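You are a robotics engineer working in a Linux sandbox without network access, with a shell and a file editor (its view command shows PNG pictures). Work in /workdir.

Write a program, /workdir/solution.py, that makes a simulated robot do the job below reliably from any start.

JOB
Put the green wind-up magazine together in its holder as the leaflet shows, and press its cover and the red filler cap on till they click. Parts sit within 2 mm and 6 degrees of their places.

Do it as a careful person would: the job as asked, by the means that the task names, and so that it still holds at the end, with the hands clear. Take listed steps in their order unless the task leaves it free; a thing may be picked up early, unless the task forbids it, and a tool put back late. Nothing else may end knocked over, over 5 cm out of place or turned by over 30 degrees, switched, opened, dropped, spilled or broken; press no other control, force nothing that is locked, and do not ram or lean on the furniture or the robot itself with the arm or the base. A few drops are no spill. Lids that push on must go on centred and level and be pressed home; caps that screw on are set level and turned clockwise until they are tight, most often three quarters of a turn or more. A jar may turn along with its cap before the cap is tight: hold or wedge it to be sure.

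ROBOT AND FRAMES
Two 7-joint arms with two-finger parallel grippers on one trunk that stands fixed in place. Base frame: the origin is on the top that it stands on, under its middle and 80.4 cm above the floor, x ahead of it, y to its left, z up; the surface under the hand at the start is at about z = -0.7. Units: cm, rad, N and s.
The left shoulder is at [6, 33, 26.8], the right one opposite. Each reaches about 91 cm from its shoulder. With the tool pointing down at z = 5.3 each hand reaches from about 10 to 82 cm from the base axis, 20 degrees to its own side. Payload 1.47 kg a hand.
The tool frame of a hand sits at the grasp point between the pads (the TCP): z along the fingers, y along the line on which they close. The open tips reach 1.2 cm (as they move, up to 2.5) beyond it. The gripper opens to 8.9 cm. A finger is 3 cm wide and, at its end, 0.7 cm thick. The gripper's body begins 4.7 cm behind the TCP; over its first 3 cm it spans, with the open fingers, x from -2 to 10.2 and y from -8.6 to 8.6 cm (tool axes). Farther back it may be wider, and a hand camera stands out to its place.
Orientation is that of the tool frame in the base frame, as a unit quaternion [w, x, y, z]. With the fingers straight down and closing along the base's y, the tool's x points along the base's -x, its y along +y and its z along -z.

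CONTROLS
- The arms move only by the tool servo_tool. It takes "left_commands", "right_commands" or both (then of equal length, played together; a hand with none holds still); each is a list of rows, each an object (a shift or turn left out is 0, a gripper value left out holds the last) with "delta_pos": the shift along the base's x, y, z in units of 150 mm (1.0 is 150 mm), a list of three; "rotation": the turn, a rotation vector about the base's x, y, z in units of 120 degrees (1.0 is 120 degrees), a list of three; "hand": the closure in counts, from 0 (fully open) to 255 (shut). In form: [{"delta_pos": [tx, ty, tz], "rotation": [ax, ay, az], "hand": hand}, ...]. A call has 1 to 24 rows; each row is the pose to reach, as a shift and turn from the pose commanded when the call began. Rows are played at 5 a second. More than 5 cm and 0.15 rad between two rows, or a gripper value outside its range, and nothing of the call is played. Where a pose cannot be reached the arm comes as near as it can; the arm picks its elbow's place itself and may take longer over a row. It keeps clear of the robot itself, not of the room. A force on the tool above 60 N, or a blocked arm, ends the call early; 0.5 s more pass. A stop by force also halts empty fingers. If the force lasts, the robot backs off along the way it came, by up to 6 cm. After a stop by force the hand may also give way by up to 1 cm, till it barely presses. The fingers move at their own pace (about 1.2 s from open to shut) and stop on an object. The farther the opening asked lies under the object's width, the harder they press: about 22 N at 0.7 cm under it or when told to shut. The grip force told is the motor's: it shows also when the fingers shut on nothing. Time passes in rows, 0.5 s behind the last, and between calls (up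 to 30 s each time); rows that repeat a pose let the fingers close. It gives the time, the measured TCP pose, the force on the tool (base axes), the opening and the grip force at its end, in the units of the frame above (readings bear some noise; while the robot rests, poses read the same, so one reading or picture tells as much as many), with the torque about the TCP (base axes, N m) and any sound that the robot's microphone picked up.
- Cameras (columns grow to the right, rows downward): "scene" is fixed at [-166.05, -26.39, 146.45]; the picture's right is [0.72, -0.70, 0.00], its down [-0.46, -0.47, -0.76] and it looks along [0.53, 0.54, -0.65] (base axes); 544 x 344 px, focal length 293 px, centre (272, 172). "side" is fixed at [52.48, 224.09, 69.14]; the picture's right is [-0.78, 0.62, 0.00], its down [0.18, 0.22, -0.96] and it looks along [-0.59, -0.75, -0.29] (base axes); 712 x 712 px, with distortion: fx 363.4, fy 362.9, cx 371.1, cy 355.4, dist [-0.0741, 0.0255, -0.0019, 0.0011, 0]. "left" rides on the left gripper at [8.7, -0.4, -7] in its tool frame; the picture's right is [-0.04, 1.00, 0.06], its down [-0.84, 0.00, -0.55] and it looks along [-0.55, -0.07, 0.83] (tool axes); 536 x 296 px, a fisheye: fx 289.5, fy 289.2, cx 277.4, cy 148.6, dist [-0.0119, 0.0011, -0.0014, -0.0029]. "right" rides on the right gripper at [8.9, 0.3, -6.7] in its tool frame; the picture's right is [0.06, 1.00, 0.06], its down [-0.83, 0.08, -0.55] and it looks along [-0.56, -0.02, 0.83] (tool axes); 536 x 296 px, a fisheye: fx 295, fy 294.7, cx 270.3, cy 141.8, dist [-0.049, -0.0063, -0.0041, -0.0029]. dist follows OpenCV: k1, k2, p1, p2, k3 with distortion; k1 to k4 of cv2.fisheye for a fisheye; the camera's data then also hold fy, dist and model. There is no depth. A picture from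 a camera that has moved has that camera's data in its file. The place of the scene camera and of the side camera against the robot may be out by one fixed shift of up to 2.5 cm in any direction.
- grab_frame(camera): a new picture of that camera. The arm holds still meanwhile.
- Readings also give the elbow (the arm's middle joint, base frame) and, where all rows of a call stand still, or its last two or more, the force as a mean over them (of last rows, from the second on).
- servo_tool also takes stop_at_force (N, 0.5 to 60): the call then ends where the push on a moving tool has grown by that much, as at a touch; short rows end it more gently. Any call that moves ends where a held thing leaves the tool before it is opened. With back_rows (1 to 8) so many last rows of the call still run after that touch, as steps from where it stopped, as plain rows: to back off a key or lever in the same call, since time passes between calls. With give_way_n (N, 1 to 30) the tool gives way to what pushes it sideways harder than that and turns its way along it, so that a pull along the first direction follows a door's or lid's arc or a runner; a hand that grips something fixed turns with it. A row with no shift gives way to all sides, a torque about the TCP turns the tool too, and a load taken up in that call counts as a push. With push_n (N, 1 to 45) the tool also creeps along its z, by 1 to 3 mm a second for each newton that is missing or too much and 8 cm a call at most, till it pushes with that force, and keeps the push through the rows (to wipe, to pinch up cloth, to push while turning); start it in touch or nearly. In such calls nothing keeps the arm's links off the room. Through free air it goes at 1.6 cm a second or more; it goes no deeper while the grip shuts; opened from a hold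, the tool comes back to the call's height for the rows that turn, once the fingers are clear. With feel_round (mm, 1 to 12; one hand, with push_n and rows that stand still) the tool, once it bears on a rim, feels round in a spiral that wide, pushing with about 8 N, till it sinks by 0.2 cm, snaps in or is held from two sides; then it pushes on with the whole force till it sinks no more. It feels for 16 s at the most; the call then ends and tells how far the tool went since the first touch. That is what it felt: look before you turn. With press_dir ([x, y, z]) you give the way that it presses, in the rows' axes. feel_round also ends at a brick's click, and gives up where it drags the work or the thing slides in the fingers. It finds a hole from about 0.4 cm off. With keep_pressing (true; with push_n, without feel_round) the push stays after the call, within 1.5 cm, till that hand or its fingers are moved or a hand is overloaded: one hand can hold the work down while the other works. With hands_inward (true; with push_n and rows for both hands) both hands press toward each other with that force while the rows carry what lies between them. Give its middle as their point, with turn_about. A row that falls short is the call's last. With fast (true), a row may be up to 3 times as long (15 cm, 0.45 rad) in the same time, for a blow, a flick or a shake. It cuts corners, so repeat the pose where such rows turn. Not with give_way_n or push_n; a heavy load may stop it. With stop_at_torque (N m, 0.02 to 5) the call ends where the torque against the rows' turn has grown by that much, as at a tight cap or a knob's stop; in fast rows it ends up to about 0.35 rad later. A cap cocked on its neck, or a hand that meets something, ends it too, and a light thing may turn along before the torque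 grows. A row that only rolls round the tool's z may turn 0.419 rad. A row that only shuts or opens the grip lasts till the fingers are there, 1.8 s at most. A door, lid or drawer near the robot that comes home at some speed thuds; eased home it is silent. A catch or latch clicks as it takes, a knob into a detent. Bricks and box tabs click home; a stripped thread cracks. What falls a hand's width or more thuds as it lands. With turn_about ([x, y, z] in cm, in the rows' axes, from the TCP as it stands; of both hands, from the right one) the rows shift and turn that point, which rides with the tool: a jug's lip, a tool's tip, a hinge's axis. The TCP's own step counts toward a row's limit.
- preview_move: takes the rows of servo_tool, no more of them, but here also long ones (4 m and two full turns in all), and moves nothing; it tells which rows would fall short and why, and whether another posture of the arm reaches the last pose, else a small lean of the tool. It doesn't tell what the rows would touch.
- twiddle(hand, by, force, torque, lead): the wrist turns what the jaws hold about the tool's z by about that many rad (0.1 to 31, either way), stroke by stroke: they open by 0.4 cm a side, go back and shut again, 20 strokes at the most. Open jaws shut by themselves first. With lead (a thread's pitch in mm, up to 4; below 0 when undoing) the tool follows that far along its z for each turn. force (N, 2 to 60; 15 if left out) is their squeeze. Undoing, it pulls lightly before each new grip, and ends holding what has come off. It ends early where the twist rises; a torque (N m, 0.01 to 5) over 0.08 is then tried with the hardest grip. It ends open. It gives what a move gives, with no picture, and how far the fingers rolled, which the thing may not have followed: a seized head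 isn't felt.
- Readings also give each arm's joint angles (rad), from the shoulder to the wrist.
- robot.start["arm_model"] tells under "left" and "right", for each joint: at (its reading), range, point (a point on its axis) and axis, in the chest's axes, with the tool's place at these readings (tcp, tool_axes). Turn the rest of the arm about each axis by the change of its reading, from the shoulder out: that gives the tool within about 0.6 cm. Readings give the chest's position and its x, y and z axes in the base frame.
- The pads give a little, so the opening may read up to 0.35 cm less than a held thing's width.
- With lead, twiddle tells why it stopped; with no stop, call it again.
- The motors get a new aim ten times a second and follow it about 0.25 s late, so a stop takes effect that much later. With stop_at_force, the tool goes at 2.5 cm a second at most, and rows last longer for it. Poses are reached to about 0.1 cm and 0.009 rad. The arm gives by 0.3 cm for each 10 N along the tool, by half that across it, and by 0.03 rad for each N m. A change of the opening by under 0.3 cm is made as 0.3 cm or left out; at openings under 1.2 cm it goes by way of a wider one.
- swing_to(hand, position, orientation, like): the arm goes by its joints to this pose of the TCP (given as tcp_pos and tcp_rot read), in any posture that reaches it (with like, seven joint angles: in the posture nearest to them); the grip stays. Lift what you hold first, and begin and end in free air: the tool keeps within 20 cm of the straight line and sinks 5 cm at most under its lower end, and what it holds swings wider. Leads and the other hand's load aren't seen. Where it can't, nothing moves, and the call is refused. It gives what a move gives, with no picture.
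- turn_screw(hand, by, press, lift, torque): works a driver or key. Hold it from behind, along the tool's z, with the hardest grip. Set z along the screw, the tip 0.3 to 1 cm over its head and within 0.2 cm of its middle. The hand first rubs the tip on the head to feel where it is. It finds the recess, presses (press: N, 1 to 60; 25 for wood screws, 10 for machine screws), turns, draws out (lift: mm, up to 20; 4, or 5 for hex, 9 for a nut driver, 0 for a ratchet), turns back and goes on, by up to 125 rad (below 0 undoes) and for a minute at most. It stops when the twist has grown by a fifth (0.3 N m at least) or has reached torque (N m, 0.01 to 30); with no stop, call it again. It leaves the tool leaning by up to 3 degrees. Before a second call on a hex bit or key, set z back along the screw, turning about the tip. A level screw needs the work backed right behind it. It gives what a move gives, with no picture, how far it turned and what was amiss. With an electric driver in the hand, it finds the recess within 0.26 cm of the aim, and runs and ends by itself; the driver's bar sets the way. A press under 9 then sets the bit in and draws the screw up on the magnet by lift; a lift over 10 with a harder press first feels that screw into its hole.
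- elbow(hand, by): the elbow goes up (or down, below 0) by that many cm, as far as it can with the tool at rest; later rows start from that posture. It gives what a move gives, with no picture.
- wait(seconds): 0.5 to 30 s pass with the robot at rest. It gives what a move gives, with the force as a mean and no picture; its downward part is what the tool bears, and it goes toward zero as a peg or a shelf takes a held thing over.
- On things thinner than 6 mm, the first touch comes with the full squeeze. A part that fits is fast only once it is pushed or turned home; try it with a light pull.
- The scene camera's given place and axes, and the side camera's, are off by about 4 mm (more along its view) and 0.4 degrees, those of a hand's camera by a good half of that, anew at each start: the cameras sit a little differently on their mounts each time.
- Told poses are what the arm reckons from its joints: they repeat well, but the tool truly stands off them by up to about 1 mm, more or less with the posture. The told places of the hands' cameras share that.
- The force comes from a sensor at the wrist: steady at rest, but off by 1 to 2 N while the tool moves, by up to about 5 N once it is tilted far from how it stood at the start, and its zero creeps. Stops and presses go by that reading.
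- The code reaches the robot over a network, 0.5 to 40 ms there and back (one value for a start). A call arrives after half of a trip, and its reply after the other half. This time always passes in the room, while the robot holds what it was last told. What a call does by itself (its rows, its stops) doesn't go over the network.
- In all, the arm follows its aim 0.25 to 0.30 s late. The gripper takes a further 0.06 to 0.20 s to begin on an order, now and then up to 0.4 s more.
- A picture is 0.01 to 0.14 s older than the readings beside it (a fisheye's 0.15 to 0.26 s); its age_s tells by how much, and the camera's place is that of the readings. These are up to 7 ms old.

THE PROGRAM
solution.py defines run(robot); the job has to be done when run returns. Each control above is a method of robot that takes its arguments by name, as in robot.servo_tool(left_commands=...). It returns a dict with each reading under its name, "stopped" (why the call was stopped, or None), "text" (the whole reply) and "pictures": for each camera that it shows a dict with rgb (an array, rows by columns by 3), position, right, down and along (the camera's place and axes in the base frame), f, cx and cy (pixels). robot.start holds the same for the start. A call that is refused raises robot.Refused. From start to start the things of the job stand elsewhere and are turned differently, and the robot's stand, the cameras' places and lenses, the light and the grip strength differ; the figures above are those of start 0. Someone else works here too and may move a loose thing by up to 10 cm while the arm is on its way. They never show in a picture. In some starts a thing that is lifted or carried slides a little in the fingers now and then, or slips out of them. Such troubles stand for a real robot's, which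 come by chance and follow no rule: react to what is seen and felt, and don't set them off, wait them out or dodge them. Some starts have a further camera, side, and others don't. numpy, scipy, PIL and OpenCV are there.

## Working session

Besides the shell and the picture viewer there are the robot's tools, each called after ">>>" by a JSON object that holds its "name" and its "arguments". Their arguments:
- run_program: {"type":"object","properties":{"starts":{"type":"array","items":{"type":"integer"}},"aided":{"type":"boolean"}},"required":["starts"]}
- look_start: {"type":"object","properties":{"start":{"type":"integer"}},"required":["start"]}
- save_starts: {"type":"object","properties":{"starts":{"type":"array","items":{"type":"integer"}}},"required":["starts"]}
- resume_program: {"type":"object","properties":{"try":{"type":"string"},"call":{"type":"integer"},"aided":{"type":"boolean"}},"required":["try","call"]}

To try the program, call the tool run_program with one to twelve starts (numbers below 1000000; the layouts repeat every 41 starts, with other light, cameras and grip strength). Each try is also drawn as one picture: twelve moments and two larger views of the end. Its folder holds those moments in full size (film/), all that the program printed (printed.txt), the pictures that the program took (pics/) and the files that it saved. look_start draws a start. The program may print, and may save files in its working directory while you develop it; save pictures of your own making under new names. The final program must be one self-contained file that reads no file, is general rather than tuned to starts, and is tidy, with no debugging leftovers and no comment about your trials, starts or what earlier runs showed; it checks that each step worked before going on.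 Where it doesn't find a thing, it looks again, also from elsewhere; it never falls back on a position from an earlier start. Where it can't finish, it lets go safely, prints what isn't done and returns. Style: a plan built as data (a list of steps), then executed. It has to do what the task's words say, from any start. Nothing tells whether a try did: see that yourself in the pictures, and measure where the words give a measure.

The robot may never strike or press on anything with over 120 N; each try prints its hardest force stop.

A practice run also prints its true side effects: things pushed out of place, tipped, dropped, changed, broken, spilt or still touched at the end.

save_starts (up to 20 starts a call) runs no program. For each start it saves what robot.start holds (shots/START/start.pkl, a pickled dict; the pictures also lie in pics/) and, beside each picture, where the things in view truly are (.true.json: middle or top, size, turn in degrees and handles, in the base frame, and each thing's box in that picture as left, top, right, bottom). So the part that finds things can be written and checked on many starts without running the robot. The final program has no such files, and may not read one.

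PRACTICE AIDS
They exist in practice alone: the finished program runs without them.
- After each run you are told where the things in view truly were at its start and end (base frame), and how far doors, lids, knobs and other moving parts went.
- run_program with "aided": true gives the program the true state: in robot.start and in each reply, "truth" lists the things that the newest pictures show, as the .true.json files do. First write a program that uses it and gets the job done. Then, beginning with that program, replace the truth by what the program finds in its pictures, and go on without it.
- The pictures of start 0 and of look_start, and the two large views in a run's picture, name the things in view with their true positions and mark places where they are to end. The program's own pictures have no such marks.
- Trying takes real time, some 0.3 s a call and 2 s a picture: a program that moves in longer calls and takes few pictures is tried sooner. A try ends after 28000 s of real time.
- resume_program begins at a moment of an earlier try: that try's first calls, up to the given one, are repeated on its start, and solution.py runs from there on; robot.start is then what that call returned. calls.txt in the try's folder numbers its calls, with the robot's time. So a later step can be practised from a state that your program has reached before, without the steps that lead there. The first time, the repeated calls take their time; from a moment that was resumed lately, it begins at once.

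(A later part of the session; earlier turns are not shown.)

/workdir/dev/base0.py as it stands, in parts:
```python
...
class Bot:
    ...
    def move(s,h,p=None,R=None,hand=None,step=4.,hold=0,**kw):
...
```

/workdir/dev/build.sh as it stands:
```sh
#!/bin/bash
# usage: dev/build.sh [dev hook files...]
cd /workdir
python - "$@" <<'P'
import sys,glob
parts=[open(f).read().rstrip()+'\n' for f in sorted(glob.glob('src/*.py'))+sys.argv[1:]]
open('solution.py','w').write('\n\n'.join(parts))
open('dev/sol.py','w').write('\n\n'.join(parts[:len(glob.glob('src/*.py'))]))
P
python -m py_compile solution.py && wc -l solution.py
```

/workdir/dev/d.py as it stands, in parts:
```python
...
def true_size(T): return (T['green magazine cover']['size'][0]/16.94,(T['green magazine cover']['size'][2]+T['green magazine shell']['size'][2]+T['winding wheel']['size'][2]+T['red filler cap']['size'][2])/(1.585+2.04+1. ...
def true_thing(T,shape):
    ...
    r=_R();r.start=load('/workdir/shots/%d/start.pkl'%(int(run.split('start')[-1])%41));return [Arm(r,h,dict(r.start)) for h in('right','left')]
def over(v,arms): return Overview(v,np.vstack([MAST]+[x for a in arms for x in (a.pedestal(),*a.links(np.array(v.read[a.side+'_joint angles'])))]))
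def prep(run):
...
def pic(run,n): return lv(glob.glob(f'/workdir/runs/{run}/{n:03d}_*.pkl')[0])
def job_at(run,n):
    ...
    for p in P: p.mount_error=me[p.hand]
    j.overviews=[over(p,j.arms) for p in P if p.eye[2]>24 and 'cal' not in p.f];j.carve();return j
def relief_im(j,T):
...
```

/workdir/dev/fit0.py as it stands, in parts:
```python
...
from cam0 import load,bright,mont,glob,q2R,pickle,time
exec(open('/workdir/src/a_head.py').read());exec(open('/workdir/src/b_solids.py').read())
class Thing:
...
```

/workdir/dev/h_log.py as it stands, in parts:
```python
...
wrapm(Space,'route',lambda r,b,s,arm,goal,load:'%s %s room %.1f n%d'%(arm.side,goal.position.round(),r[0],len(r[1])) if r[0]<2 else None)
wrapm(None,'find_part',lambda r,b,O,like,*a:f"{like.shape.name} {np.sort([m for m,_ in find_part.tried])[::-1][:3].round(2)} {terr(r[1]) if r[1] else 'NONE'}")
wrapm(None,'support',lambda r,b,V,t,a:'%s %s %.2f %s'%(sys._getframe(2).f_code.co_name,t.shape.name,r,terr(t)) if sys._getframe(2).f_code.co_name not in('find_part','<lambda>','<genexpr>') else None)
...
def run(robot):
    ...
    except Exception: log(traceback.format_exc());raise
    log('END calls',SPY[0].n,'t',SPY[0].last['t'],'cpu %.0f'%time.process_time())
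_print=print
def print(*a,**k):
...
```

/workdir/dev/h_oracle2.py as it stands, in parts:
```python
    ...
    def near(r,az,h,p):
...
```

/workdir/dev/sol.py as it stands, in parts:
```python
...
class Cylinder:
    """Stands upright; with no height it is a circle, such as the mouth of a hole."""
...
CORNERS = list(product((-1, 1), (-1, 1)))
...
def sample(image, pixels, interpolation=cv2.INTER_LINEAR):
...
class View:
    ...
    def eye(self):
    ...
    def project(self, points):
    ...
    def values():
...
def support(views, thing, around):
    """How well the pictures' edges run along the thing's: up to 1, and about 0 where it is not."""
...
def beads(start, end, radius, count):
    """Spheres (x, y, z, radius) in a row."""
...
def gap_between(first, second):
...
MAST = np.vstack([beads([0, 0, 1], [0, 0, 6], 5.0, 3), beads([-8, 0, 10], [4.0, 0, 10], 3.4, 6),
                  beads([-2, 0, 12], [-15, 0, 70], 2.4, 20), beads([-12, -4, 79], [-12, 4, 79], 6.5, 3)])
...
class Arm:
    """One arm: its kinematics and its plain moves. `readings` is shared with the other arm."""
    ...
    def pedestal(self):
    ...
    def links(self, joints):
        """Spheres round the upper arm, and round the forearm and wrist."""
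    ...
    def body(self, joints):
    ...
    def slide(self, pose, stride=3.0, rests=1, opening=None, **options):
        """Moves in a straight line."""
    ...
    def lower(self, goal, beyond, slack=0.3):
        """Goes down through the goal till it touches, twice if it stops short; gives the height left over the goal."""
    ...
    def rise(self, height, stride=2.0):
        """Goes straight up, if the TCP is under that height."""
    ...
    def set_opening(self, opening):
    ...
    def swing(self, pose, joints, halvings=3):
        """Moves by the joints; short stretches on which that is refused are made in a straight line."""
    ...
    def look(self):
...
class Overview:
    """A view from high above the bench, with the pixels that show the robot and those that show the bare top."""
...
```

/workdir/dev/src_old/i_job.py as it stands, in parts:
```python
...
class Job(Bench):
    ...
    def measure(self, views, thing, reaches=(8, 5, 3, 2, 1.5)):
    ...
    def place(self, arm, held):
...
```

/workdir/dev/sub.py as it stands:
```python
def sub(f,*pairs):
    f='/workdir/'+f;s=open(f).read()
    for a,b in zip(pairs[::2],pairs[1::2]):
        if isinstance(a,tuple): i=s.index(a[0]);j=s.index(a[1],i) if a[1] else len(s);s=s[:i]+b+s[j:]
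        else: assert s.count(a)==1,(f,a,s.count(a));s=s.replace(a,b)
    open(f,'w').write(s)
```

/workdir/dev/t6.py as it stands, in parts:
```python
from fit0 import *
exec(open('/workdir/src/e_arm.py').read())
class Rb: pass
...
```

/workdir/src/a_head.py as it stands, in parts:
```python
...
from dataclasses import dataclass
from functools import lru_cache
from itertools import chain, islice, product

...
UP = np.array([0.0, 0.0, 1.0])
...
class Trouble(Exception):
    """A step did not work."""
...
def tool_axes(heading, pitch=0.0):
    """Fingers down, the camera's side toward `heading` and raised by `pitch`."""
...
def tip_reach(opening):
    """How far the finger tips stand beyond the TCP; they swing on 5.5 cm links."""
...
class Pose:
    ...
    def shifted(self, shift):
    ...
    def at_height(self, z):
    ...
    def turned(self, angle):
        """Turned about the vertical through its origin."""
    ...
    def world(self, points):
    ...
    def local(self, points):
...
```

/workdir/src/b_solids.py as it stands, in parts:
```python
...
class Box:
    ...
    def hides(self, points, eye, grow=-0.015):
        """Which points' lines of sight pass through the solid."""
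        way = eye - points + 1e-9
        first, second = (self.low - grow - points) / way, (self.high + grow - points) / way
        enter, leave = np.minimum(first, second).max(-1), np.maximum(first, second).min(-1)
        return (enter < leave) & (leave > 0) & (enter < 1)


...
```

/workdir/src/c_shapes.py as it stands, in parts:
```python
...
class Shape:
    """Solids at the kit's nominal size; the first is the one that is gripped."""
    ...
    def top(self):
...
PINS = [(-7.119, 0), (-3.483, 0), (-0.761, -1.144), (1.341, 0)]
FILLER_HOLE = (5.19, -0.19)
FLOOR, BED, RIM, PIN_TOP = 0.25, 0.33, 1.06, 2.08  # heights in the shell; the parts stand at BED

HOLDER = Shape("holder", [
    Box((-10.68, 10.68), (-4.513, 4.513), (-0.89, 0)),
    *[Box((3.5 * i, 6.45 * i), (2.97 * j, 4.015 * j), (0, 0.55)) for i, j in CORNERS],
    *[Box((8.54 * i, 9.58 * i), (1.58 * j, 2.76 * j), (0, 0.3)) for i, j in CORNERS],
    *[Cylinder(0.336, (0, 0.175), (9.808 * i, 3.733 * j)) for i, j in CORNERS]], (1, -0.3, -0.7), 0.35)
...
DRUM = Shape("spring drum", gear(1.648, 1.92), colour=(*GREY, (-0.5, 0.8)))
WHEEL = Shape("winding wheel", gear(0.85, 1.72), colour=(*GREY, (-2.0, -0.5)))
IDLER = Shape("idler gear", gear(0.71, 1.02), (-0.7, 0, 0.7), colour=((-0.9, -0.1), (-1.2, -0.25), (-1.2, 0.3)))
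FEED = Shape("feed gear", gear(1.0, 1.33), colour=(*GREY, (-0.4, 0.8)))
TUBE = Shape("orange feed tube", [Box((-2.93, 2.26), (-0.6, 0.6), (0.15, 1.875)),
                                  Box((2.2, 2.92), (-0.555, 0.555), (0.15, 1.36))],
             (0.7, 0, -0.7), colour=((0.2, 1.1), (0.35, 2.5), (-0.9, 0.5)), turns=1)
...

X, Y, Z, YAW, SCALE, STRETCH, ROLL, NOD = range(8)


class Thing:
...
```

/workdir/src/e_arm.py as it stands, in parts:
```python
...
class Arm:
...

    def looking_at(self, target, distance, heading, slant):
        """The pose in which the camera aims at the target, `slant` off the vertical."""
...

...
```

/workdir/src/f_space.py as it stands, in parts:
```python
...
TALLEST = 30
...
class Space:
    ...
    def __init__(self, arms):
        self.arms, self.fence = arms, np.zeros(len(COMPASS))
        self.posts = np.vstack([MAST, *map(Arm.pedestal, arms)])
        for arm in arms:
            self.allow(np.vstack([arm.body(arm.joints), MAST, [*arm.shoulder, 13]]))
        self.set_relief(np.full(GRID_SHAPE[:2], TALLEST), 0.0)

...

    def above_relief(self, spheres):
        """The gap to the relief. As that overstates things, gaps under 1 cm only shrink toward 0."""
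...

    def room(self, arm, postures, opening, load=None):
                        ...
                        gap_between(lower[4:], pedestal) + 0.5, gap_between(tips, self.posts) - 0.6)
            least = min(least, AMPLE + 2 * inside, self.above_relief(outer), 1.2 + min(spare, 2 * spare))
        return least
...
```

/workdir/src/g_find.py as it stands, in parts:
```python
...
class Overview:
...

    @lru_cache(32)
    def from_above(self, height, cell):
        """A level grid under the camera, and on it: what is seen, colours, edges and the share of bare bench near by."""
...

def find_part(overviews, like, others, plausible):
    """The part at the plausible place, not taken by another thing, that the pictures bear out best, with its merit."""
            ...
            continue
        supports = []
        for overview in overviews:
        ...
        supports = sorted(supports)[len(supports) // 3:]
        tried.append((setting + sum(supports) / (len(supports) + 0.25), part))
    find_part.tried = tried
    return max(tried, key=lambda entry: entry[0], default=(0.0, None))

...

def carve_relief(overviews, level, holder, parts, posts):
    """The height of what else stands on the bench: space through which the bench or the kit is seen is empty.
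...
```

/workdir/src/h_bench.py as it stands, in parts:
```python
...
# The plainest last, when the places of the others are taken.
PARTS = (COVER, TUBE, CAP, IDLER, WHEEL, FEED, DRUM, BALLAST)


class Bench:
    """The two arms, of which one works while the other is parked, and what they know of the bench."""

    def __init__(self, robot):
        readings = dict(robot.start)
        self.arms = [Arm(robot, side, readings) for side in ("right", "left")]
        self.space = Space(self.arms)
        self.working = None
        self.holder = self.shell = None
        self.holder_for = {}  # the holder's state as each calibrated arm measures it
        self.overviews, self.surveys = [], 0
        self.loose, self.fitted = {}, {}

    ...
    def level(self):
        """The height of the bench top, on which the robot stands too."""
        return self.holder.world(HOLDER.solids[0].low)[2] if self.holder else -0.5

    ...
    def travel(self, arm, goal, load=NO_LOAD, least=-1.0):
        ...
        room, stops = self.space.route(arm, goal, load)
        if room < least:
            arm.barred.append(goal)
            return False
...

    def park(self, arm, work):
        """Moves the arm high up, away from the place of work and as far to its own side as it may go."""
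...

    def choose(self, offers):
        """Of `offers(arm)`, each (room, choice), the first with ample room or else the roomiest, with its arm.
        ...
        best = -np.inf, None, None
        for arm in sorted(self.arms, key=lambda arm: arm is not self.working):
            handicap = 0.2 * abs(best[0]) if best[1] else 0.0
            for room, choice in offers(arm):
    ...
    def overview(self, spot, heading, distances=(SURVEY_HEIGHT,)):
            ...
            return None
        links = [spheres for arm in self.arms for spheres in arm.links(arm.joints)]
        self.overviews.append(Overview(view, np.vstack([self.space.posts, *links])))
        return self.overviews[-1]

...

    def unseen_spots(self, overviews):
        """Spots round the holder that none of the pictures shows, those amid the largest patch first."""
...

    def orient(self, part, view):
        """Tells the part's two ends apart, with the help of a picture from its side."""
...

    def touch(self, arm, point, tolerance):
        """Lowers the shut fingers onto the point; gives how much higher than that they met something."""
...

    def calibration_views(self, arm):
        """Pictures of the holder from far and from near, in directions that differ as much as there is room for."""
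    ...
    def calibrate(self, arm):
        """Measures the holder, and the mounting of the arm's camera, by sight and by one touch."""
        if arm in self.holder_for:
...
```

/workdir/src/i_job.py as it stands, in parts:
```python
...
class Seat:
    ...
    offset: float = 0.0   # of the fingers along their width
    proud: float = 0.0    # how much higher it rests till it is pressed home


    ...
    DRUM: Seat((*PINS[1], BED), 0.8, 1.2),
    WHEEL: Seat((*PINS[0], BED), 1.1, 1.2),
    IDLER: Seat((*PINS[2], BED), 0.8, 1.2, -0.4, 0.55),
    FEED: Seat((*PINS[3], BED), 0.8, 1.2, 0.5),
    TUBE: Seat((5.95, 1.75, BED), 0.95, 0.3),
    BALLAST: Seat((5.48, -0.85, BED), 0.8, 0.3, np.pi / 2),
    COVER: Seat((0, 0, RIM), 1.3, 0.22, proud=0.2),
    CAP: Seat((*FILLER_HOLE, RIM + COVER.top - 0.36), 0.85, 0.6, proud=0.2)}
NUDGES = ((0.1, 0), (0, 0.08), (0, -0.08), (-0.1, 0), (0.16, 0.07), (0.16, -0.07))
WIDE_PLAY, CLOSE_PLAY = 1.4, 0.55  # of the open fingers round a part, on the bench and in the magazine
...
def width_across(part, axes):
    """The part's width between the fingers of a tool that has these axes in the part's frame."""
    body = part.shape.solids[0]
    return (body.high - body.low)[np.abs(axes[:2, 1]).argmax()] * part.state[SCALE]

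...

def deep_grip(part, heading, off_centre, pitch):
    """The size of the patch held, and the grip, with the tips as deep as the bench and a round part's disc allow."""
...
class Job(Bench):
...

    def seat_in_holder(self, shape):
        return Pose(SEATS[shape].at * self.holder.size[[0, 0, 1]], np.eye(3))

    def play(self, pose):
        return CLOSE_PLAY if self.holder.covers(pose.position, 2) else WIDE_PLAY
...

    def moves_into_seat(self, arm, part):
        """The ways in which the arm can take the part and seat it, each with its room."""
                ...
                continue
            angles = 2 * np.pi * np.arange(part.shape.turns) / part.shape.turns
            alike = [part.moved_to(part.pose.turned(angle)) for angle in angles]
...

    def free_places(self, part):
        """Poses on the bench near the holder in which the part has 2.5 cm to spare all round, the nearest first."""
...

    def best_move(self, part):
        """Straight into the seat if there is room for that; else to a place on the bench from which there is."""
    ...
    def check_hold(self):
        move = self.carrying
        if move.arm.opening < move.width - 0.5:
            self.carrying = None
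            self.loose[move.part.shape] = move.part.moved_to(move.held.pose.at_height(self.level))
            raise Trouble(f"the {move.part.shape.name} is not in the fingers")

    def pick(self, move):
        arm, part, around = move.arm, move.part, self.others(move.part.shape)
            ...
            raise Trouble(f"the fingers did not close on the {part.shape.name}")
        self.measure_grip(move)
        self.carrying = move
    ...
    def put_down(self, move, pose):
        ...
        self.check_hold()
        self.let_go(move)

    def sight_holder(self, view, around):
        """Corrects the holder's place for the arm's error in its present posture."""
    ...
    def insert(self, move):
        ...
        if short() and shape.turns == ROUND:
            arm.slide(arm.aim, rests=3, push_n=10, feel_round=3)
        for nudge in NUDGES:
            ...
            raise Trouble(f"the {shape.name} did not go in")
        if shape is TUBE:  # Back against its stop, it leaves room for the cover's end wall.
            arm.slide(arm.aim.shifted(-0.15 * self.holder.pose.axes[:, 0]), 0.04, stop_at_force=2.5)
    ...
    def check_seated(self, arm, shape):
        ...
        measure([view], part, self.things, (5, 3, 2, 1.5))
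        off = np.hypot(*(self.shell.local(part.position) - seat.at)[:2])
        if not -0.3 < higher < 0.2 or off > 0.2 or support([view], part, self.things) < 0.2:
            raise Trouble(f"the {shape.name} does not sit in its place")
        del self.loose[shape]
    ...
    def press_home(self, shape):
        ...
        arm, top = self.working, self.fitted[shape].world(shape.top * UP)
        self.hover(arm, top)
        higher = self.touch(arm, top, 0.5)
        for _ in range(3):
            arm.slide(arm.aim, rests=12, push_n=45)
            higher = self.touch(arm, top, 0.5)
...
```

```bash
cd /workdir/dev && cp -r ../src /workdir/dev/src_016 && python - <<'E'
from sub import sub
sub('src/f_space.py',
"1.2 + min(spare, 2 * spare))","0.7 + min(spare, 2 * spare))",
"        self.posts = np.vstack([MAST, *map(Arm.pedestal, arms)])\n",
"        self.posts = np.vstack([MAST, *map(Arm.pedestal, arms)])\n        self.feet = np.array([np.zeros(2), *[arm.shoulder[:2] for arm in arms]])\n",
"    def above_relief(self, spheres):",
'''    def height_at(self, point):
        return ndimage.map_coordinates(self.heights, (point - self.corner)[:2, None], order=0, mode="nearest")[0]

    def above_relief(self, spheres):''')
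sub('src/a_head.py',"from functools import lru_cache\n","")
sub('src/g_find.py',"    @lru_cache(32)\n","",
("def carve_relief(",None),
'''class Relief:
    """What else stands round the holder: space through which the bench or the kit has been seen is empty."""

    def __init__(self, holder, feet):
        ground = np.indices((*GRID_SHAPE[:2], 1))[..., 0].transpose(1, 2, 0) + GRID_CORNER
        self.near = np.all(np.abs(holder.pose.local(ground)) < (62, 40, 50), axis=-1)
        self.ground, self.from_foot = ground[self.near], np.abs(ground[:, :, None, :2] - feet).max(3).min(2)
        self.seen, self.empty, self.pale = np.zeros((3, *self.near.shape, TALLEST + 1), np.uint16)

    def carve(self, overview, level, kit):
        view, bare = overview.view, overview.bare.copy()
        for thing in kit:
            outline = thing.world(thing.edges(view.eye, 1.0)[:, 0])
            if view.sees(outline).any():
                outline = cv2.convexHull(view.project(outline).astype(np.int32))
                cv2.polylines(cv2.fillConvexPoly(bare, outline, 1), [outline], True, 1, 10)
        for layer in range(TALLEST + 1):
            points = self.ground + (level + layer) * UP
            visible, pixels = overview.sees(points), view.project(points)
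            self.seen[self.near, layer] += visible
            self.empty[self.near, layer] += visible * sample(bare, pixels, cv2.INTER_NEAREST)
            self.pale[self.near, layer] += visible & (sample(overview.chroma, pixels) < 0.3)

    def heights(self):
        """Leaves out the robot's own feet, and the ground near them that it hides from every view."""
        solid, tops = self.empty == 0, np.arange(1, TALLEST + 2)
        standing = np.logical_and.accumulate(solid, axis=2).sum(2)
        standing[(self.from_foot < 22) & (self.seen[..., 0] == 0)] = 0
        # Of a clear bottle only the coloured cap shows, which seems to float and is narrower than the bottle.
        caps = ndimage.binary_opening(solid & (self.seen > 1) & (self.pale == 0) & (tops < 19), np.ones((2, 2, 2)))
        caps = (caps * tops).max(2)
        bottles = ndimage.grey_dilation(caps * (caps > standing + 5), 5)
        return ndimage.grey_opening(np.max([standing, caps, bottles], axis=0) * (self.from_foot > 9), 2)
''',
("def find_part(","        supports = []"),
'''def find_part(overviews, like, others, doubt):
    """The part at the place, not taken by another thing, that the pictures bear out best, with its merit.

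    `doubt(place)` counts against a place; from 1 on it rules the place out.
    """
    spots = sorted((spot for overview in overviews for spot in overview.spot_part(like)), key=lambda spot: -spot[0])
    tried = []
    for _, setting, part in spots:
        taken = any(other.covers(part.position) for other in [*others, *[thing for _, thing in tried]])
        if taken or doubt(part.position) >= 1 or len(tried) == 6:
            continue
''',
"tried.append((setting + sum(supports)","tried.append((setting - doubt(part.position) + sum(supports)",
"    find_part.tried = tried\n","")
sub('src/h_bench.py',
"PARTS = (COVER, TUBE, CAP, IDLER, WHEEL, FEED, DRUM, BALLAST)\n",
'''PARTS = (COVER, TUBE, CAP, IDLER, WHEEL, FEED, DRUM, BALLAST)
FAINT, FAIR, CLEAR = 0.12, 0.3, 0.42  # merits of a sighting
# The hand leans over the magazine only where the arm is cramped: pitches, and the most room that each counts for.
LEANS = {0: np.inf, 0.12: 1.2, -0.12: 1.2, 0.22: 1.0, -0.22: 1.0}


def tips_on(point, axes):
    """The tool's pose with the shut fingers on the point; if they lean, with their lower corner."""
    corner = np.clip(-10 * axes[2, 0], -1.2, 1.2)
    return Pose(point + 0.25 * abs(axes[2, 0]) * UP - axes @ (corner, 0, tip_reach(0)), axes)
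''',
"        self.holder = self.shell = None\n","        self.holder = self.shell = self.relief = None\n",
"        self.overviews, self.surveys = [], 0\n",
"        self.overviews = []   # not yet taken into the relief\n        self.refuted = []     # sightings that a close look did not bear out\n        self.surveys = self.setbacks = 0\n",
('''        if room < least:
            arm.barred''',"    def park("),
'''        if room >= least:
            self.working = arm
            if all(arm.swing(pose, joints) for pose, joints in stops):
                return True
        arm.barred.append(goal)
        return False

''',
"    def choose(self, offers):","    def choose(self, offers, arms=()):",
"for arm in sorted(self.arms, key=lambda arm: arm is not self.working):\n            handicap","for arm in sorted(arms or self.arms, key=lambda arm: arm is not self.working):\n            handicap",
"links = [spheres for arm in self.arms","links = [spheres + (0, 0, 0, 1.5) for arm in self.arms",
("    def unseen_spots(","    def orient("),
'''    def unseen_spots(self):
        """Spots round the holder that none of the overviews shows, those amid the largest patch first."""
        grid = ground_grid((0, 0), 36, 2, 0).reshape(-1, 3)
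        spots = self.holder.pose.at_height(self.level + 1).world(grid[(np.hypot(*grid.T[:2]) < 35) & (abs(grid[:, 1]) < 21)])
        spots = spots[~np.any([overview.sees(spots) for overview in self.overviews], axis=0)]
        spots = [spot for spot in spots if gap_between(beads(spot, spot, 0, 1), self.space.posts) > 2]
        return sorted(spots, key=lambda spot: -np.sum(np.linalg.norm(spots - spot, axis=1) < 7))

    def survey(self):
        """Finds the loose parts and what else stands round the holder. Each survey looks from other places."""
        aside = COMPASS[19 * self.surveys % len(COMPASS)] * 7 * bool(self.surveys)
        heading = self.holder.state[YAW] + np.pi / 2 + self.surveys
        for spot in ((0, -12), (26, -8), (24, 13), (0, 13), (-26, 13), (-28, -8)):
            self.overview(self.holder.pose.world(np.r_[spot + aside, 0]), heading)
        if not self.overviews:
            raise Trouble("no hand can look at the bench")
        for _ in range(4):
            any(self.overview(spot, heading, (SURVEY_HEIGHT, 36)) for spot in self.unseen_spots()[2::5])
        if not self.surveys:
            calibrate([overview.view for overview in self.overviews], self.holder,
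                      self.holder.free(1, X, Y, Z) + self.holder.free(0.05, YAW, SCALE))
            self.relief = Relief(self.holder, self.space.feet)
        self.loose = {}
        merits = {shape: self.recognise(shape, self.holder.position, 45, FAINT) for shape in PARTS if shape not in self.fitted}
        self.carve([self.loose[shape] for shape, merit in merits.items() if merit > FAIR])
        self.surveys += 1

    def recognise(self, shape, centre, radius, needed):
        """Notes where the part lies on the bench, if the overviews show it with the needed merit; gives the merit."""
        def doubt(place):
            if np.linalg.norm(place - centre) > radius or np.abs(place[:2] - self.space.feet).max(1).min() < 6:
                return 1.0
            towering = self.surveys > 0 and self.space.height_at(place) > 15
            return 0.25 * (towering + sum(wrong.shape is shape and np.linalg.norm(wrong.position - place) < 1.5
                                          for wrong in self.refuted))

        merit, part = find_part(self.overviews, Thing(shape, self.level * UP, 0.0, self.holder.size), self.others(shape), doubt)
        self.loose.pop(shape, None)
        if merit > needed:
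            self.loose[shape] = part
        return merit

    def carve(self, parts):
        while self.overviews:
            self.relief.carve(self.overviews.pop(), self.level, [self.holder, *parts])
        self.space.set_relief(self.relief.heights(), self.level)

    def perched(self, pose):
        return pose.position[2] > self.level + 0.6 or pose.axes[2, 2] < 0.995

    def locate(self, shape):
        """Finds the part afresh near its last known place; a lost one by a new survey, or else on the holder."""
        needed = FAIR
        if shape not in self.loose:
            self.survey()
            needed = FAINT
        last, merit = self.loose.get(shape, Thing(shape, self.holder.position, self.holder.state[YAW], self.holder.size)), 0.0
        heading = self.holder.state[YAW] + np.pi / 2 + self.setbacks * np.pi
        for quarter, distances in ((0, (30, 38, SURVEY_HEIGHT)), (np.pi / 2, (38, SURVEY_HEIGHT))):
            if merit < CLEAR:
                self.overview(last.position, heading + quarter, distances)
                merit = self.recognise(shape, last.position, 15, needed)
        views = [overview.view for overview in self.overviews]
        if merit < CLEAR and self.holder.covers(last.position, 4):
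            self.find_perched(last, views, max(0.22, merit))
        self.carve([self.loose[shape]] if merit > FAIR else [])
        if shape not in self.loose:
            if needed == FAINT:
                self.refuted.clear()
            raise Trouble(f"the {shape.name} was not found")
        if shape.turns == 1 and not self.perched(self.loose[shape].pose):
            self.orient(self.loose[shape], views[-1])
        return self.loose[shape]

    def find_perched(self, last, views, needed):
        """Looks from three sides for a part that lies somewhere on the holder or the magazine."""
        target = np.r_[last.position[:2], self.holder.state[Z] + 1.5]
        sides = [self.view(target, (20, 27), (0.5, 0.25), self.holder.state[YAW] + side + ALL_ROUND[[0, 2, 3, 6, 7]])
                 for side in (1.2, 3.3, 5.1)]
        guesses = [last]
        for overview, height in product(self.overviews, (0, RIM, PIN_TOP)):
            spots = overview.spot_part(Thing(last.shape, self.holder.world(height * UP), 0.0, last.size))
            guesses += [part for _, _, part in spots if self.holder.covers(part.position, 2)][:3]
        if last.shape.turns == 1:
            guesses += [guess.moved_to(guess.pose.turned(np.pi)) for guess in guesses]
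        merit, part = best_lie([*filter(None, sides), *views], guesses, self.others(last.shape))
        if merit > needed:
            self.loose[last.shape] = part

''',
("    def touch(","    def calibration_views("),
'''    def free_places(self, part, angles=ALL_ROUND):
        """The part at places on the bench near the holder where it has 2.5 cm to spare all round, the nearest first."""
        spots = [self.holder.pose.world(np.array([x, y, 0.0])) for x, y in product(range(-21, 22, 7), (-14, -10, 0, 10, 14))]
        others = np.vstack([self.space.posts, *[other.spheres() for other in self.others(part.shape)]])
        for spot in sorted(spots, key=lambda spot: np.linalg.norm(spot - part.position)):
            if any(other.covers(spot) for other in self.others(part.shape)):
                continue
            for angle in angles:
                there = part.moved_to(Pose(spot, self.holder.pose.axes).at_height(self.level).turned(angle))
                if gap_between(there.spheres(), others) > 2.5 and self.space.above_relief(there.spheres() + (0, 0, 3, 0)) > 3:
                    yield there

    def hover(self, arm, points):
        """Takes the finger tips to 3 cm over the first of the points at which there is room; gives that point."""
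        def offers(arm):
            headings = sorted(self.holder.state[YAW] + ALL_ROUND, key=lambda heading: -np.sum(tool_axes(heading) * arm.aim.axes))
            for (pitch, worth), point, heading in product(LEANS.items(), points, headings):
                poses = [tips_on(point + height * UP, tool_axes(heading, pitch)) for height in (3, 0)]
                yield min(worth, self.space.room_at(arm, poses, arm.opening)), (point, poses[0])

        for _ in range(3):
            _, _, choice = self.choose(offers, [arm])
            if choice and self.travel(arm, choice[1]):
                return choice[0]
        raise Trouble(f"the {arm.side} hand found no way to the holder")

    def touch(self, arm, point, tolerance):
        """Lowers the shut fingers onto the point; gives how much higher than that they met something."""
        goal = tips_on(point, arm.aim.axes)
        arm.slide(goal.shifted(2.2 * UP))
        arm.set_opening(0)
        return arm.lower(goal, tolerance, tolerance)

    def feel(self, arm, points):
        """How much higher one of the points is felt than it was seen."""
        point = self.hover(arm, points)
        higher = self.touch(arm, point, 0.8)
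        arm.rise(point[2] + 7)
        if abs(higher) > 0.7:
            raise Trouble("the work was not felt at the height at which it was seen")
        return higher

''',
('''        """Measures the holder, and the mounting''',None),
'''        """Measures the holder, and the mounting of the arm's camera: the ground plan by sight and heights by touch."""
        if arm in self.holder_for:
            self.holder.state[:] = self.holder_for[arm]
            return
        views, around, first = self.calibration_views(arm), self.things[2:], not self.holder_for
        holder = self.holder.moved_to(self.holder.pose)
        plan = holder.free(1, X, Y) + holder.free(0.05, YAW) + holder.free(0.05, SCALE) * first
        heights = holder.free(1, Z) + holder.free(0.05, STRETCH) * first
        if len(views) < 3 or calibrate(views, holder, plan + heights, around) < 0.25:
            raise Trouble(f"the {arm.side} camera could not be calibrated on the holder")
        if first and support(views, in_holder(holder), around) < support(
                views, in_holder(holder.moved_to(holder.pose.turned(np.pi))), around):
            holder.state[YAW] += np.pi
        self.holder.state[:] = holder.state
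        higher = self.feel(arm, [there.position for there in self.free_places(Thing(FINGER_TIPS, holder.position), [0])])
        if first:
            pins = holder.world(np.c_[PINS, np.full(len(PINS), PIN_TOP)])
            holder.state[STRETCH] += (self.feel(arm, pins[[1, 0]]) - higher) / (PIN_TOP + PLATE)
        holder.state[Z] = self.level + higher + PLATE * holder.state[STRETCH]
        calibrate(views, holder, plan, around)
        self.holder.state[:] = self.holder_for[arm] = holder.state
''',
"self.holder.world(HOLDER.solids[0].low)[2]","self.holder.world(-PLATE * UP)[2]")
sub('src/c_shapes.py',
"FLOOR, BED, RIM,","PLATE = 0.89  # the holder's thickness\nFLOOR, BED, RIM,",
"(-0.89, 0))","(-PLATE, 0))",
"\nX, Y, Z, YAW,",'FINGER_TIPS = Shape("finger tips", [Cylinder(1.0, (0, 1))])\n\nX, Y, Z, YAW,')
sub('src/i_job.py',
"    proud: float = 0.0    # how much higher it rests till it is pressed home\n",
"    ways: int = 2         # how many evenly spaced headings do as well\n    proud: float = 0.0    # how much higher it rests till it is pressed home\n    lead: float = 0.0     # how far in front of its stop it is lowered, to be pushed back against that\n",
"BED), 1.1, 1.2)","BED), 0.9, 1.2)",
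"Seat((5.95, 1.75, BED), 0.95, 0.3)","Seat((5.82, 1.75, BED), 0.95, 0.3, lead=0.15)",
"Seat((0, 0, RIM),","Seat((0, -0.04, RIM),",
"0.85, 0.6, proud=0.2)","0.85, 0.6, ways=4, proud=0.2)",
"NUDGES = ((0.1, 0), (0, 0.08), (0, -0.08), (-0.1, 0), (0.16, 0.07), (0.16, -0.07))",
"NUDGES = ((0, -0.08), (0.1, 0), (0, 0.08), (-0.1, 0), (0.18, -0.05), (-0.18, -0.05), (0.16, 0.08))",
('''    body = part.shape.solids[0]
    return (body.high''',"def deep_grip("),
'''    return -2 * part.shape.solids[0].low[np.abs(axes[:2, 1]).argmax()] * part.state[SCALE]


def grip_pose(part, heading, depth, offset=0.0, pitch=0.0):
    """The tool's pose in the part's frame, with the middle of the tips' edge `depth` under the part's top."""
    axes = tool_axes(heading, pitch)
    tips = np.r_[offset * axes[:2, 0], (part.shape.top - depth) * part.state[STRETCH]]
    return Pose(tips - tip_reach(width_across(part, axes)) * axes[:, 2], axes)


''',
('''    def seat_in_holder(''',"    def play("),"",
('''    def moves_into_seat(''',"            angles = 2 * np.pi"),
'''    def seat_grips(self, arm, part, goal, angle):
        """The upright grip and the leaning ones that fit in at the seat, turned by the angle, with the arm's room there."""
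        seat = SEATS[part.shape]
        for pitch, worth in LEANS.items():
            grip = grip_pose(part, seat.heading + angle, seat.depth - abs(pitch), seat.offset * np.cos(angle), pitch)
            tool = self.holder.pose.carry(goal).carry(grip)
            yield min(worth, self.space.room_at(arm, [tool, tool.shifted(3 * UP)], width_across(part, grip.axes))), grip, tool

    def moves_into_seat(self, arm, part):
        """The ways in which the arm can take the part and seat it, each with its room."""
        seat = SEATS[part.shape]
        goal = Pose(np.add(seat.at, (seat.lead, 0, 0)) * self.holder.size[[0, 0, 1]], np.eye(3))
        for way in range(seat.ways):
            room, grip, tool = max(self.seat_grips(arm, part, goal, 2 * np.pi * way / seat.ways), key=lambda offer: offer[0])
            if room == -np.inf:
                continue
''',
('''    def free_places(''',"    def best_move("),"",
('''    def pick(self, move):''',"        self.measure_grip(move)"),
'''    def sight_part(self, part, views):
        """Measures the part in the pictures that the hand takes on its way down to it."""
        around, expected = self.others(part.shape), part.moved_to(part.pose)
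        if len(views) == 1:
            measure(views, part, around)
        along = np.cross(views[-1].tool.axes[:, 1], UP)
        trials = [part.moved_to(part.pose.shifted(shift * along)) for shift in (0, -0.2, 0.2, -0.4, 0.4)]
        for trial in trials:
            measure(views, trial, around, (3, 2, 1.5))
        part.state[:] = max(trials, key=lambda trial: support(views, trial, around)).state
        if support(views[-1:], part, around) < 0.22:
            self.refuted.append(expected)
            raise Trouble(f"the {part.shape.name} is not where it was seen")

    def pick(self, move):
        arm, part = move.arm, move.part
        opening, views = move.width + self.play(part.pose), []
        arm.set_opening(opening)
        if not self.travel(arm, part.pose.carry(backed_off(move.grip, 9))):
            raise Trouble(f"there is no way to the {part.shape.name}")
        for height in (3.0, 2.0):
            views.append(arm.look())
            self.sight_part(part, views)
            arm.slide(part.pose.carry(backed_off(move.grip, height)))
        if arm.lower(part.pose.carry(move.grip), 0.0) < 0.3:
            arm.set_opening(0)
        if abs(arm.opening - move.width) > 0.3:
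            arm.barred.append(part.pose.carry(move.grip))
            arm.set_opening(max(opening, arm.opening + CLOSE_PLAY))
            raise Trouble(f"the fingers could not close on the {part.shape.name}")
''',
"push_n=10, feel_round=3)","push_n=10, press_dir=[0, 0, -1], feel_round=3)",
('''        if shape is TUBE:  # Back''',"        self.let_go(move)\n\n    def check_seated"),
'''        if seat.lead:
            arm.slide(arm.aim.shifted(-(seat.lead + 0.4) * self.holder.pose.axes[:, 0]), 0.04, stop_at_force=3.5)
''',
('''        off = np.hypot(*(self.shell''',"            raise Trouble(f\"the {shape.name} does not sit"),
'''        off, merit = np.hypot(*(self.shell.local(part.position) - seat.at)[:2]), support([view], part, self.things)
        if not -0.3 < higher < 0.2 or merit < 0.1 or (merit > FAIR and off > 0.2):
''',
"        self.hover(arm, top)\n","        self.hover(arm, [top])\n",
"rests=12, push_n=45)","rests=12, push_n=45, press_dir=[0, 0, -1])",
'''        move = self.carrying
        if move:
            self.lift(move)''','''        move = self.carrying
        self.setbacks += 1
        if move:
            self.lift(move)''')
sub('dev/h_log.py',"{np.sort([m for m,_ in find_part.tried])[::-1][:3].round(2)}","[{r[0]:.2f}]",
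"'cpu %.0f'%time.process_time())","'cpu %.0f'%time.process_time(),'MB',__import__('resource').getrusage(0).ru_maxrss//1024)")
sub('dev/d.py',"j.overviews=[over(p,j.arms) for p in P if p.eye[2]>24 and 'cal' not in p.f];j.carve();return j",
"j.O=[over(p,j.arms) for p in P if p.eye[2]>24 and 'cal' not in p.f];j.overviews=j.O[:];j.relief=Relief(j.holder,j.space.feet);j.surveys=1;j.carve([t for t in j.loose.values() if t.shape.name in v.T and np.hypot(*(t.position-v.T[t.shape.name]['centre'])[:2])<2]);return j",
"(a.pedestal(),*a.links(np.array(v.read[a.side+'_joint angles'])))","(a.pedestal(),*[l+(0,0,0,1.5) for l in a.links(np.array(v.read[a.side+'_joint angles']))])")
E
./build.sh dev/h_log.py && cat > t20.py <<'E'
from d import *
ims=[]
for run,n in(('016_start73',12),('016_start48',12),('016_start69',12),('016_start65',12)):
    n=len(glob.glob(f'/workdir/runs/{run}/*_over.pkl')+glob.glob(f'/workdir/runs/{run}/*_first.pkl'))+1
    j=job_at(run,n);T=pic(run,n).T;t=time.process_time();j.overviews=j.O[:];j.surveys=0;j.loose={};j.relief=Relief(j.holder,j.space.feet)
    m={sh:j.recognise(sh,j.holder.position,45,FAINT) for sh in PARTS};t1=time.process_time()
    j.carve([j.loose[s] for s in m if m[s]>FAIR])
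    print(run,n,[(round(float(v),2),round(float(np.hypot(*(j.loose[s].position-T[s.name]['centre'])[:2])),1) if s in j.loose and s.name in T else None) for s,v in m.items()],'%.1f %.1f'%(t1-t,time.process_time()-t1))
    ims.append(relief_im(j,T))
cv2.imwrite('c.png',np.vstack([np.hstack(ims[:2]),np.hstack(ims[2:])]))
E
python t20.py
```

```text
1728 solution.py
016_start73 8 [(0.64, 0.0), (0.55, 0.5), (0.61, 0.1), (0.59, 0.2), (0.23, 21.3), (0.68, 0.1), (0.63, 0.2), (0.58, 0.1)] 19.1 1.5
016_start48 10 [(0.69, 0.5), (0.61, 0.2), (0.7, 0.1), (0.59, 0.3), (0.65, 0.1), (0.53, 0.2), (0.53, 0.2), (0.35, 23.2)] 24.3 1.7Traceback (most recent call last):
  File "/workdir/dev/t20.py", line 5, in <module>
    j=job_at(run,n);T=pic(run,n).T;t=time.process_time();j.overviews=j.O[:];j.surveys=0;j.loose={};j.relief=Relief(j.holder,j.space.feet)
  File "/workdir/dev/d.py", line 44, in job_at
    P=[pic(run,k) for k in range(1,n+1)];v=P[-1];r=_R();r.start=load('/workdir/shots/%d/start.pkl'%(int(run.split('start')[-1])%41));j=Job(r)
       ~~~^^^^^^^
  File "/workdir/dev/d.py", line 42, in pic
    def pic(run,n): return lv(glob.glob(f'/workdir/runs/{run}/{n:03d}_*.pkl')[0])
                              ~~~~~~~~~~~~~~~~~~~~~~~~~~~~~~~~~~~~~~~~~~~~~~~^^^
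IndexError: list index out of range
```

View /workdir/dev/c.png

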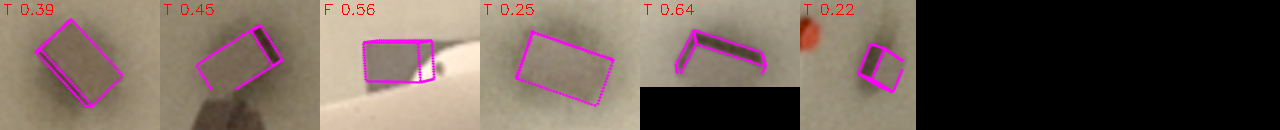

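```bash
cd /workdir/dev
python - <<'E'
from sub import sub
sub('src/h_bench.py',
'''            if np.linalg.norm(place - centre) > radius or np.abs(place[:2] - self.space.feet).max(1).min() < 6:''',
'''            if np.linalg.norm(place - centre) > radius:''',
('''        links = [spheres + (0''','''        return self.overviews[-1]'''),
'''        self.overviews.append(Overview(view, np.vstack([MAST, *[arm.silhouette(arm.joints) for arm in self.arms]])))
''')
sub('src/e_arm.py',
"    def looking_at(",'''    def silhouette(self, joints):
        """Spheres that cover all of it but the hand in a picture, with the corners of its foot plate."""
        corners = [(*(self.shoulder[:2] + 4.3 * np.array(corner)), 0, 2.4) for corner in CORNERS]
        return np.vstack([corners, self.pedestal(), np.vstack(self.links(joints)) + (0, 0, 0, 1.5)])

    def looking_at(''')
sub('dev/d.py',"[x for a in arms for x in (a.pedestal(),*[l+(0,0,0,1.5) for l in a.links(np.array(v.read[a.side+'_joint angles']))])]","[a.silhouette(np.array(v.read[a.side+'_joint angles'])) for a in arms]")
sub('dev/t20.py',"_first.pkl'))+1","_first.pkl'))")
E
./build.sh dev/h_log.py; python -m cProfile -s cumtime t20.py | grep -v "^$" | cut -c1-170 | head -28
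```

```text
1732 solution.py
016_start73 7 [(0.63, 0.4), (0.52, 0.3), (0.62, 0.2), (0.6, 0.2), (0.24, 21.6), (0.68, 0.1), (0.63, 0.2), (0.57, 0.2)] 20.1 1.5
016_start48 9 [(0.75, 0.4), (0.6, 0.3), (0.71, 0.2), (0.59, 0.2), (0.64, 0.3), (0.42, 0.5), (0.53, 0.3), (0.28, 24.5)] 25.7 2.0
016_start69 7 [(0.51, 0.5), (0.51, 0.7), (0.7, 0.2), (0.53, 0.1), (0.62, 0.2), (0.69, 0.3), (0.57, 0.3), (0.43, 0.2)] 20.0 1.5
016_start65 6 [(0.46, 0.5), (0.6, 0.3), (0.7, 0.2), (0.58, 0.1), (0.63, 0.4), (0.58, 0.1), (0.48, 0.4), (0.51, 0.3)] 16.9 1.3
         7659491 function calls (7644019 primitive calls) in 69.840 seconds
   Ordered by: cumulative time
   ncalls  tottime  percall  cumtime  percall filename:lineno(function)
    404/1    0.005    0.000   69.852   69.852 {built-in method builtins.exec}
        1    0.003    0.003   69.852   69.852 t20.py:1(<module>)
       32    0.001    0.000   54.572    1.705 sol.py:1102(recognise)
       32    0.018    0.001   54.568    1.705 sol.py:847(find_part)
  436/204    0.008    0.000   42.258    0.207 {built-in method builtins.sorted}
     1621    0.003    0.000   42.256    0.026 sol.py:852(<genexpr>)
      232    0.335    0.001   42.253    0.182 sol.py:826(spot_part)
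     3374    0.058    0.000   25.524    0.008 sol.py:793(sees)
      377    0.550    0.001   23.810    0.063 sol.py:797(from_above)
     6400    0.920    0.000   23.198    0.004 sol.py:318(sees)
   132834    5.703    0.000   19.528    0.000 sol.py:108(hides)
   489311   18.361    0.000   18.361    0.000 {method 'reduce' of 'numpy.ufunc' objects}
     2871    0.192    0.000   16.859    0.006 sol.py:752(outline_score)
     3833    0.159    0.000   16.214    0.004 {built-in method builtins.sum}
     8613    0.021    0.000   16.054    0.002 sol.py:759(<genexpr>)
     5742   16.034    0.003   16.034    0.003 {filter2D}
        8    0.001    0.000   12.414    1.552 sol.py:1117(carve)
       58    1.593    0.027   10.503    0.181 sol.py:907(carve)
        4    0.002    0.001    8.302    2.075 d.py:43(job_at)
    25804    7.051    0.000    8.188    0.000 sol.py:310(project)
      688    0.007    0.000    7.987    0.012 sol.py:409(measure)
```

View /workdir/dev/c.png

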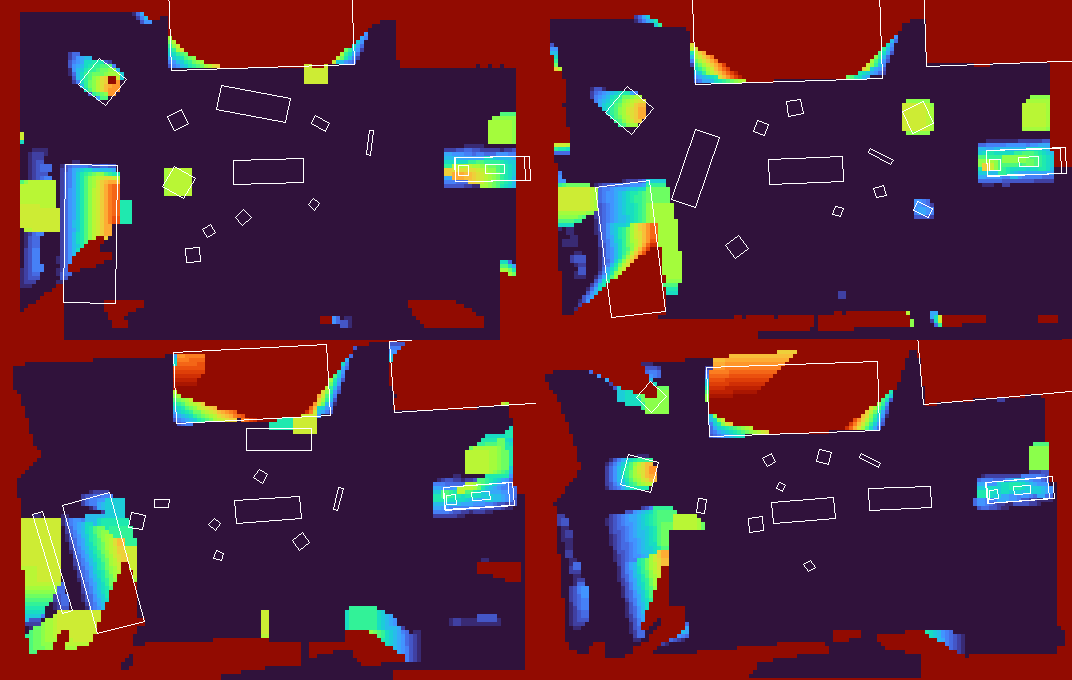

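```bash
cd /workdir/dev && python - <<'E'
from sub import sub
sub('src/b_solids.py','''solid."""
        way = eye - points + 1e-9
''','''solid."""
        points = np.asfortranarray(points)  # for speed
        way = eye - points + 1e-9
''')
E
./build.sh dev/h_log.py; cat > t24.py <<'E'
from d import *
for run,n,sh in(('016_start48',9,BALLAST),('016_start73',7,WHEEL)):
    j=job_at(run,n);T=pic(run,n).T;j.loose={s:true_thing(T,s) for s in PARTS if s is not sh};c=np.array(T[sh.name]['centre']);print(c)
    t=time.time();S=sorted(((m,se,k,p) for k,o in enumerate(j.O) for m,se,p in o.spot_part(Thing(sh,j.level*UP,0,j.holder.size))),key=lambda s:-s[0]);print(time.time()-t,j.holder.state,true_size(T),T[sh.name]['foot_top_z'])
    for m,se,k,p in S[:12]:
        su=[]
        for o in j.O:
            if o.sees(p.position[None]+UP).all(): q=p.moved_to(p.pose);measure([o.view],q,j.others(sh),(3,2,1.5));su.append(support([o.view],q,j.others(sh)))
        print('%.2f %.2f'%(m,se),k,p.state[[0,1,3]],np.array(su))
E
python t24.py
```

```text
1733 solution.py
[16.8 13.3  0.6]
2.117400884628296 [26.56 42.87  0.4  -1.53  1.1   1.    0.    0.  ] (1.086186540731995, 1.0481586402266287) [-0.4, 1.6]
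0.46 0.00 0 [-1.1  27.74  1.58] [0.21 0.05]
0.43 0.00 2 [-0.12 38.66  0.  ] []
0.42 -0.00 0 [-1.1  29.34  1.58] [0.17]
0.40 0.00 3 [ 7.71 59.45  1.11] [0.07 0.22 0.26 0.02]
0.39 -0.02 6 [60.78 20.33  2.68] [0.18 0.33 0.03]
0.39 -0.05 6 [49.78 53.13  1.58] [0.25 0.19 0.35 0.19 0.16]
0.38 -0.07 5 [30.58 31.92  3.  ] [ 0.23 -0.    0.08  0.18  0.34  0.23  0.24  0.07]
0.38 0.00 3 [12.91 37.45  1.58] [0.18 0.23 0.4 ]
0.38 0.00 2 [13.48 37.86  1.58] [ 0.3   0.11  0.31 -0.03  0.25  0.36]
0.38 0.00 8 [  6.09 100.29   0.32] [0.12 0.19]
0.38 0.00 0 [39.3  13.74  2.05] [0.31 0.22 0.07 0.04 0.15 0.03 0.06 0.1 ]
0.37 0.00 7 [20.08 70.71  2.84] [0.37 0.35 0.36 0.32 0.37 0.26]
[ 7.8 22.3  0.6]
0.6597754955291748 [28.96  3.41  0.4  -1.56  1.05  1.    0.    0.  ] (1.0330578512396693, 1.0056657223796033) [-0.3, 1.6]
0.36 -0.09 5 [17.97 60.89  0.  ] [ 0.1  -0.01  0.22  0.16  0.04]
0.35 -0.12 1 [ 8.17 22.48  0.  ] [0.62 0.12]
0.34 -0.00 3 [21.78 -8.96  0.  ] [-0.02 -0.11 -0.09  0.27 -0.07 -0.01]
0.31 -0.24 3 [44.38  1.84  0.  ] [0. 0. 0. 0.]
0.28 -0.13 5 [28.17 60.29  0.  ] [ 0.16  0.21  0.17  0.07 -0.  ]
0.28 -0.14 5 [22.97 60.69  0.  ] [0.22 0.17 0.19 0.26 0.15]
0.25 -0.02 5 [29.37 23.29  0.  ] [-0.    0.24  0.32  0.28  0.23  0.13]
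0.24 -0.18 6 [22.66 60.68  0.  ] [0.21 0.17 0.19 0.16 0.15]
0.23 -0.15 6 [27.66 60.48  0.  ] [0.14 0.14 0.14 0.13 0.04]
0.23 -0.06 1 [29.37 23.68  0.  ] [0.01 0.23 0.32 0.28 0.23 0.13]
0.23 -0.10 3 [26.58 11.64  0.  ] [0.22 0.29 0.37 0.31 0.09 0.17 0.26]
0.23 -0.13 6 [17.46 61.08  0.  ] [0.1  0.08 0.15 0.12 0.1 ]
```

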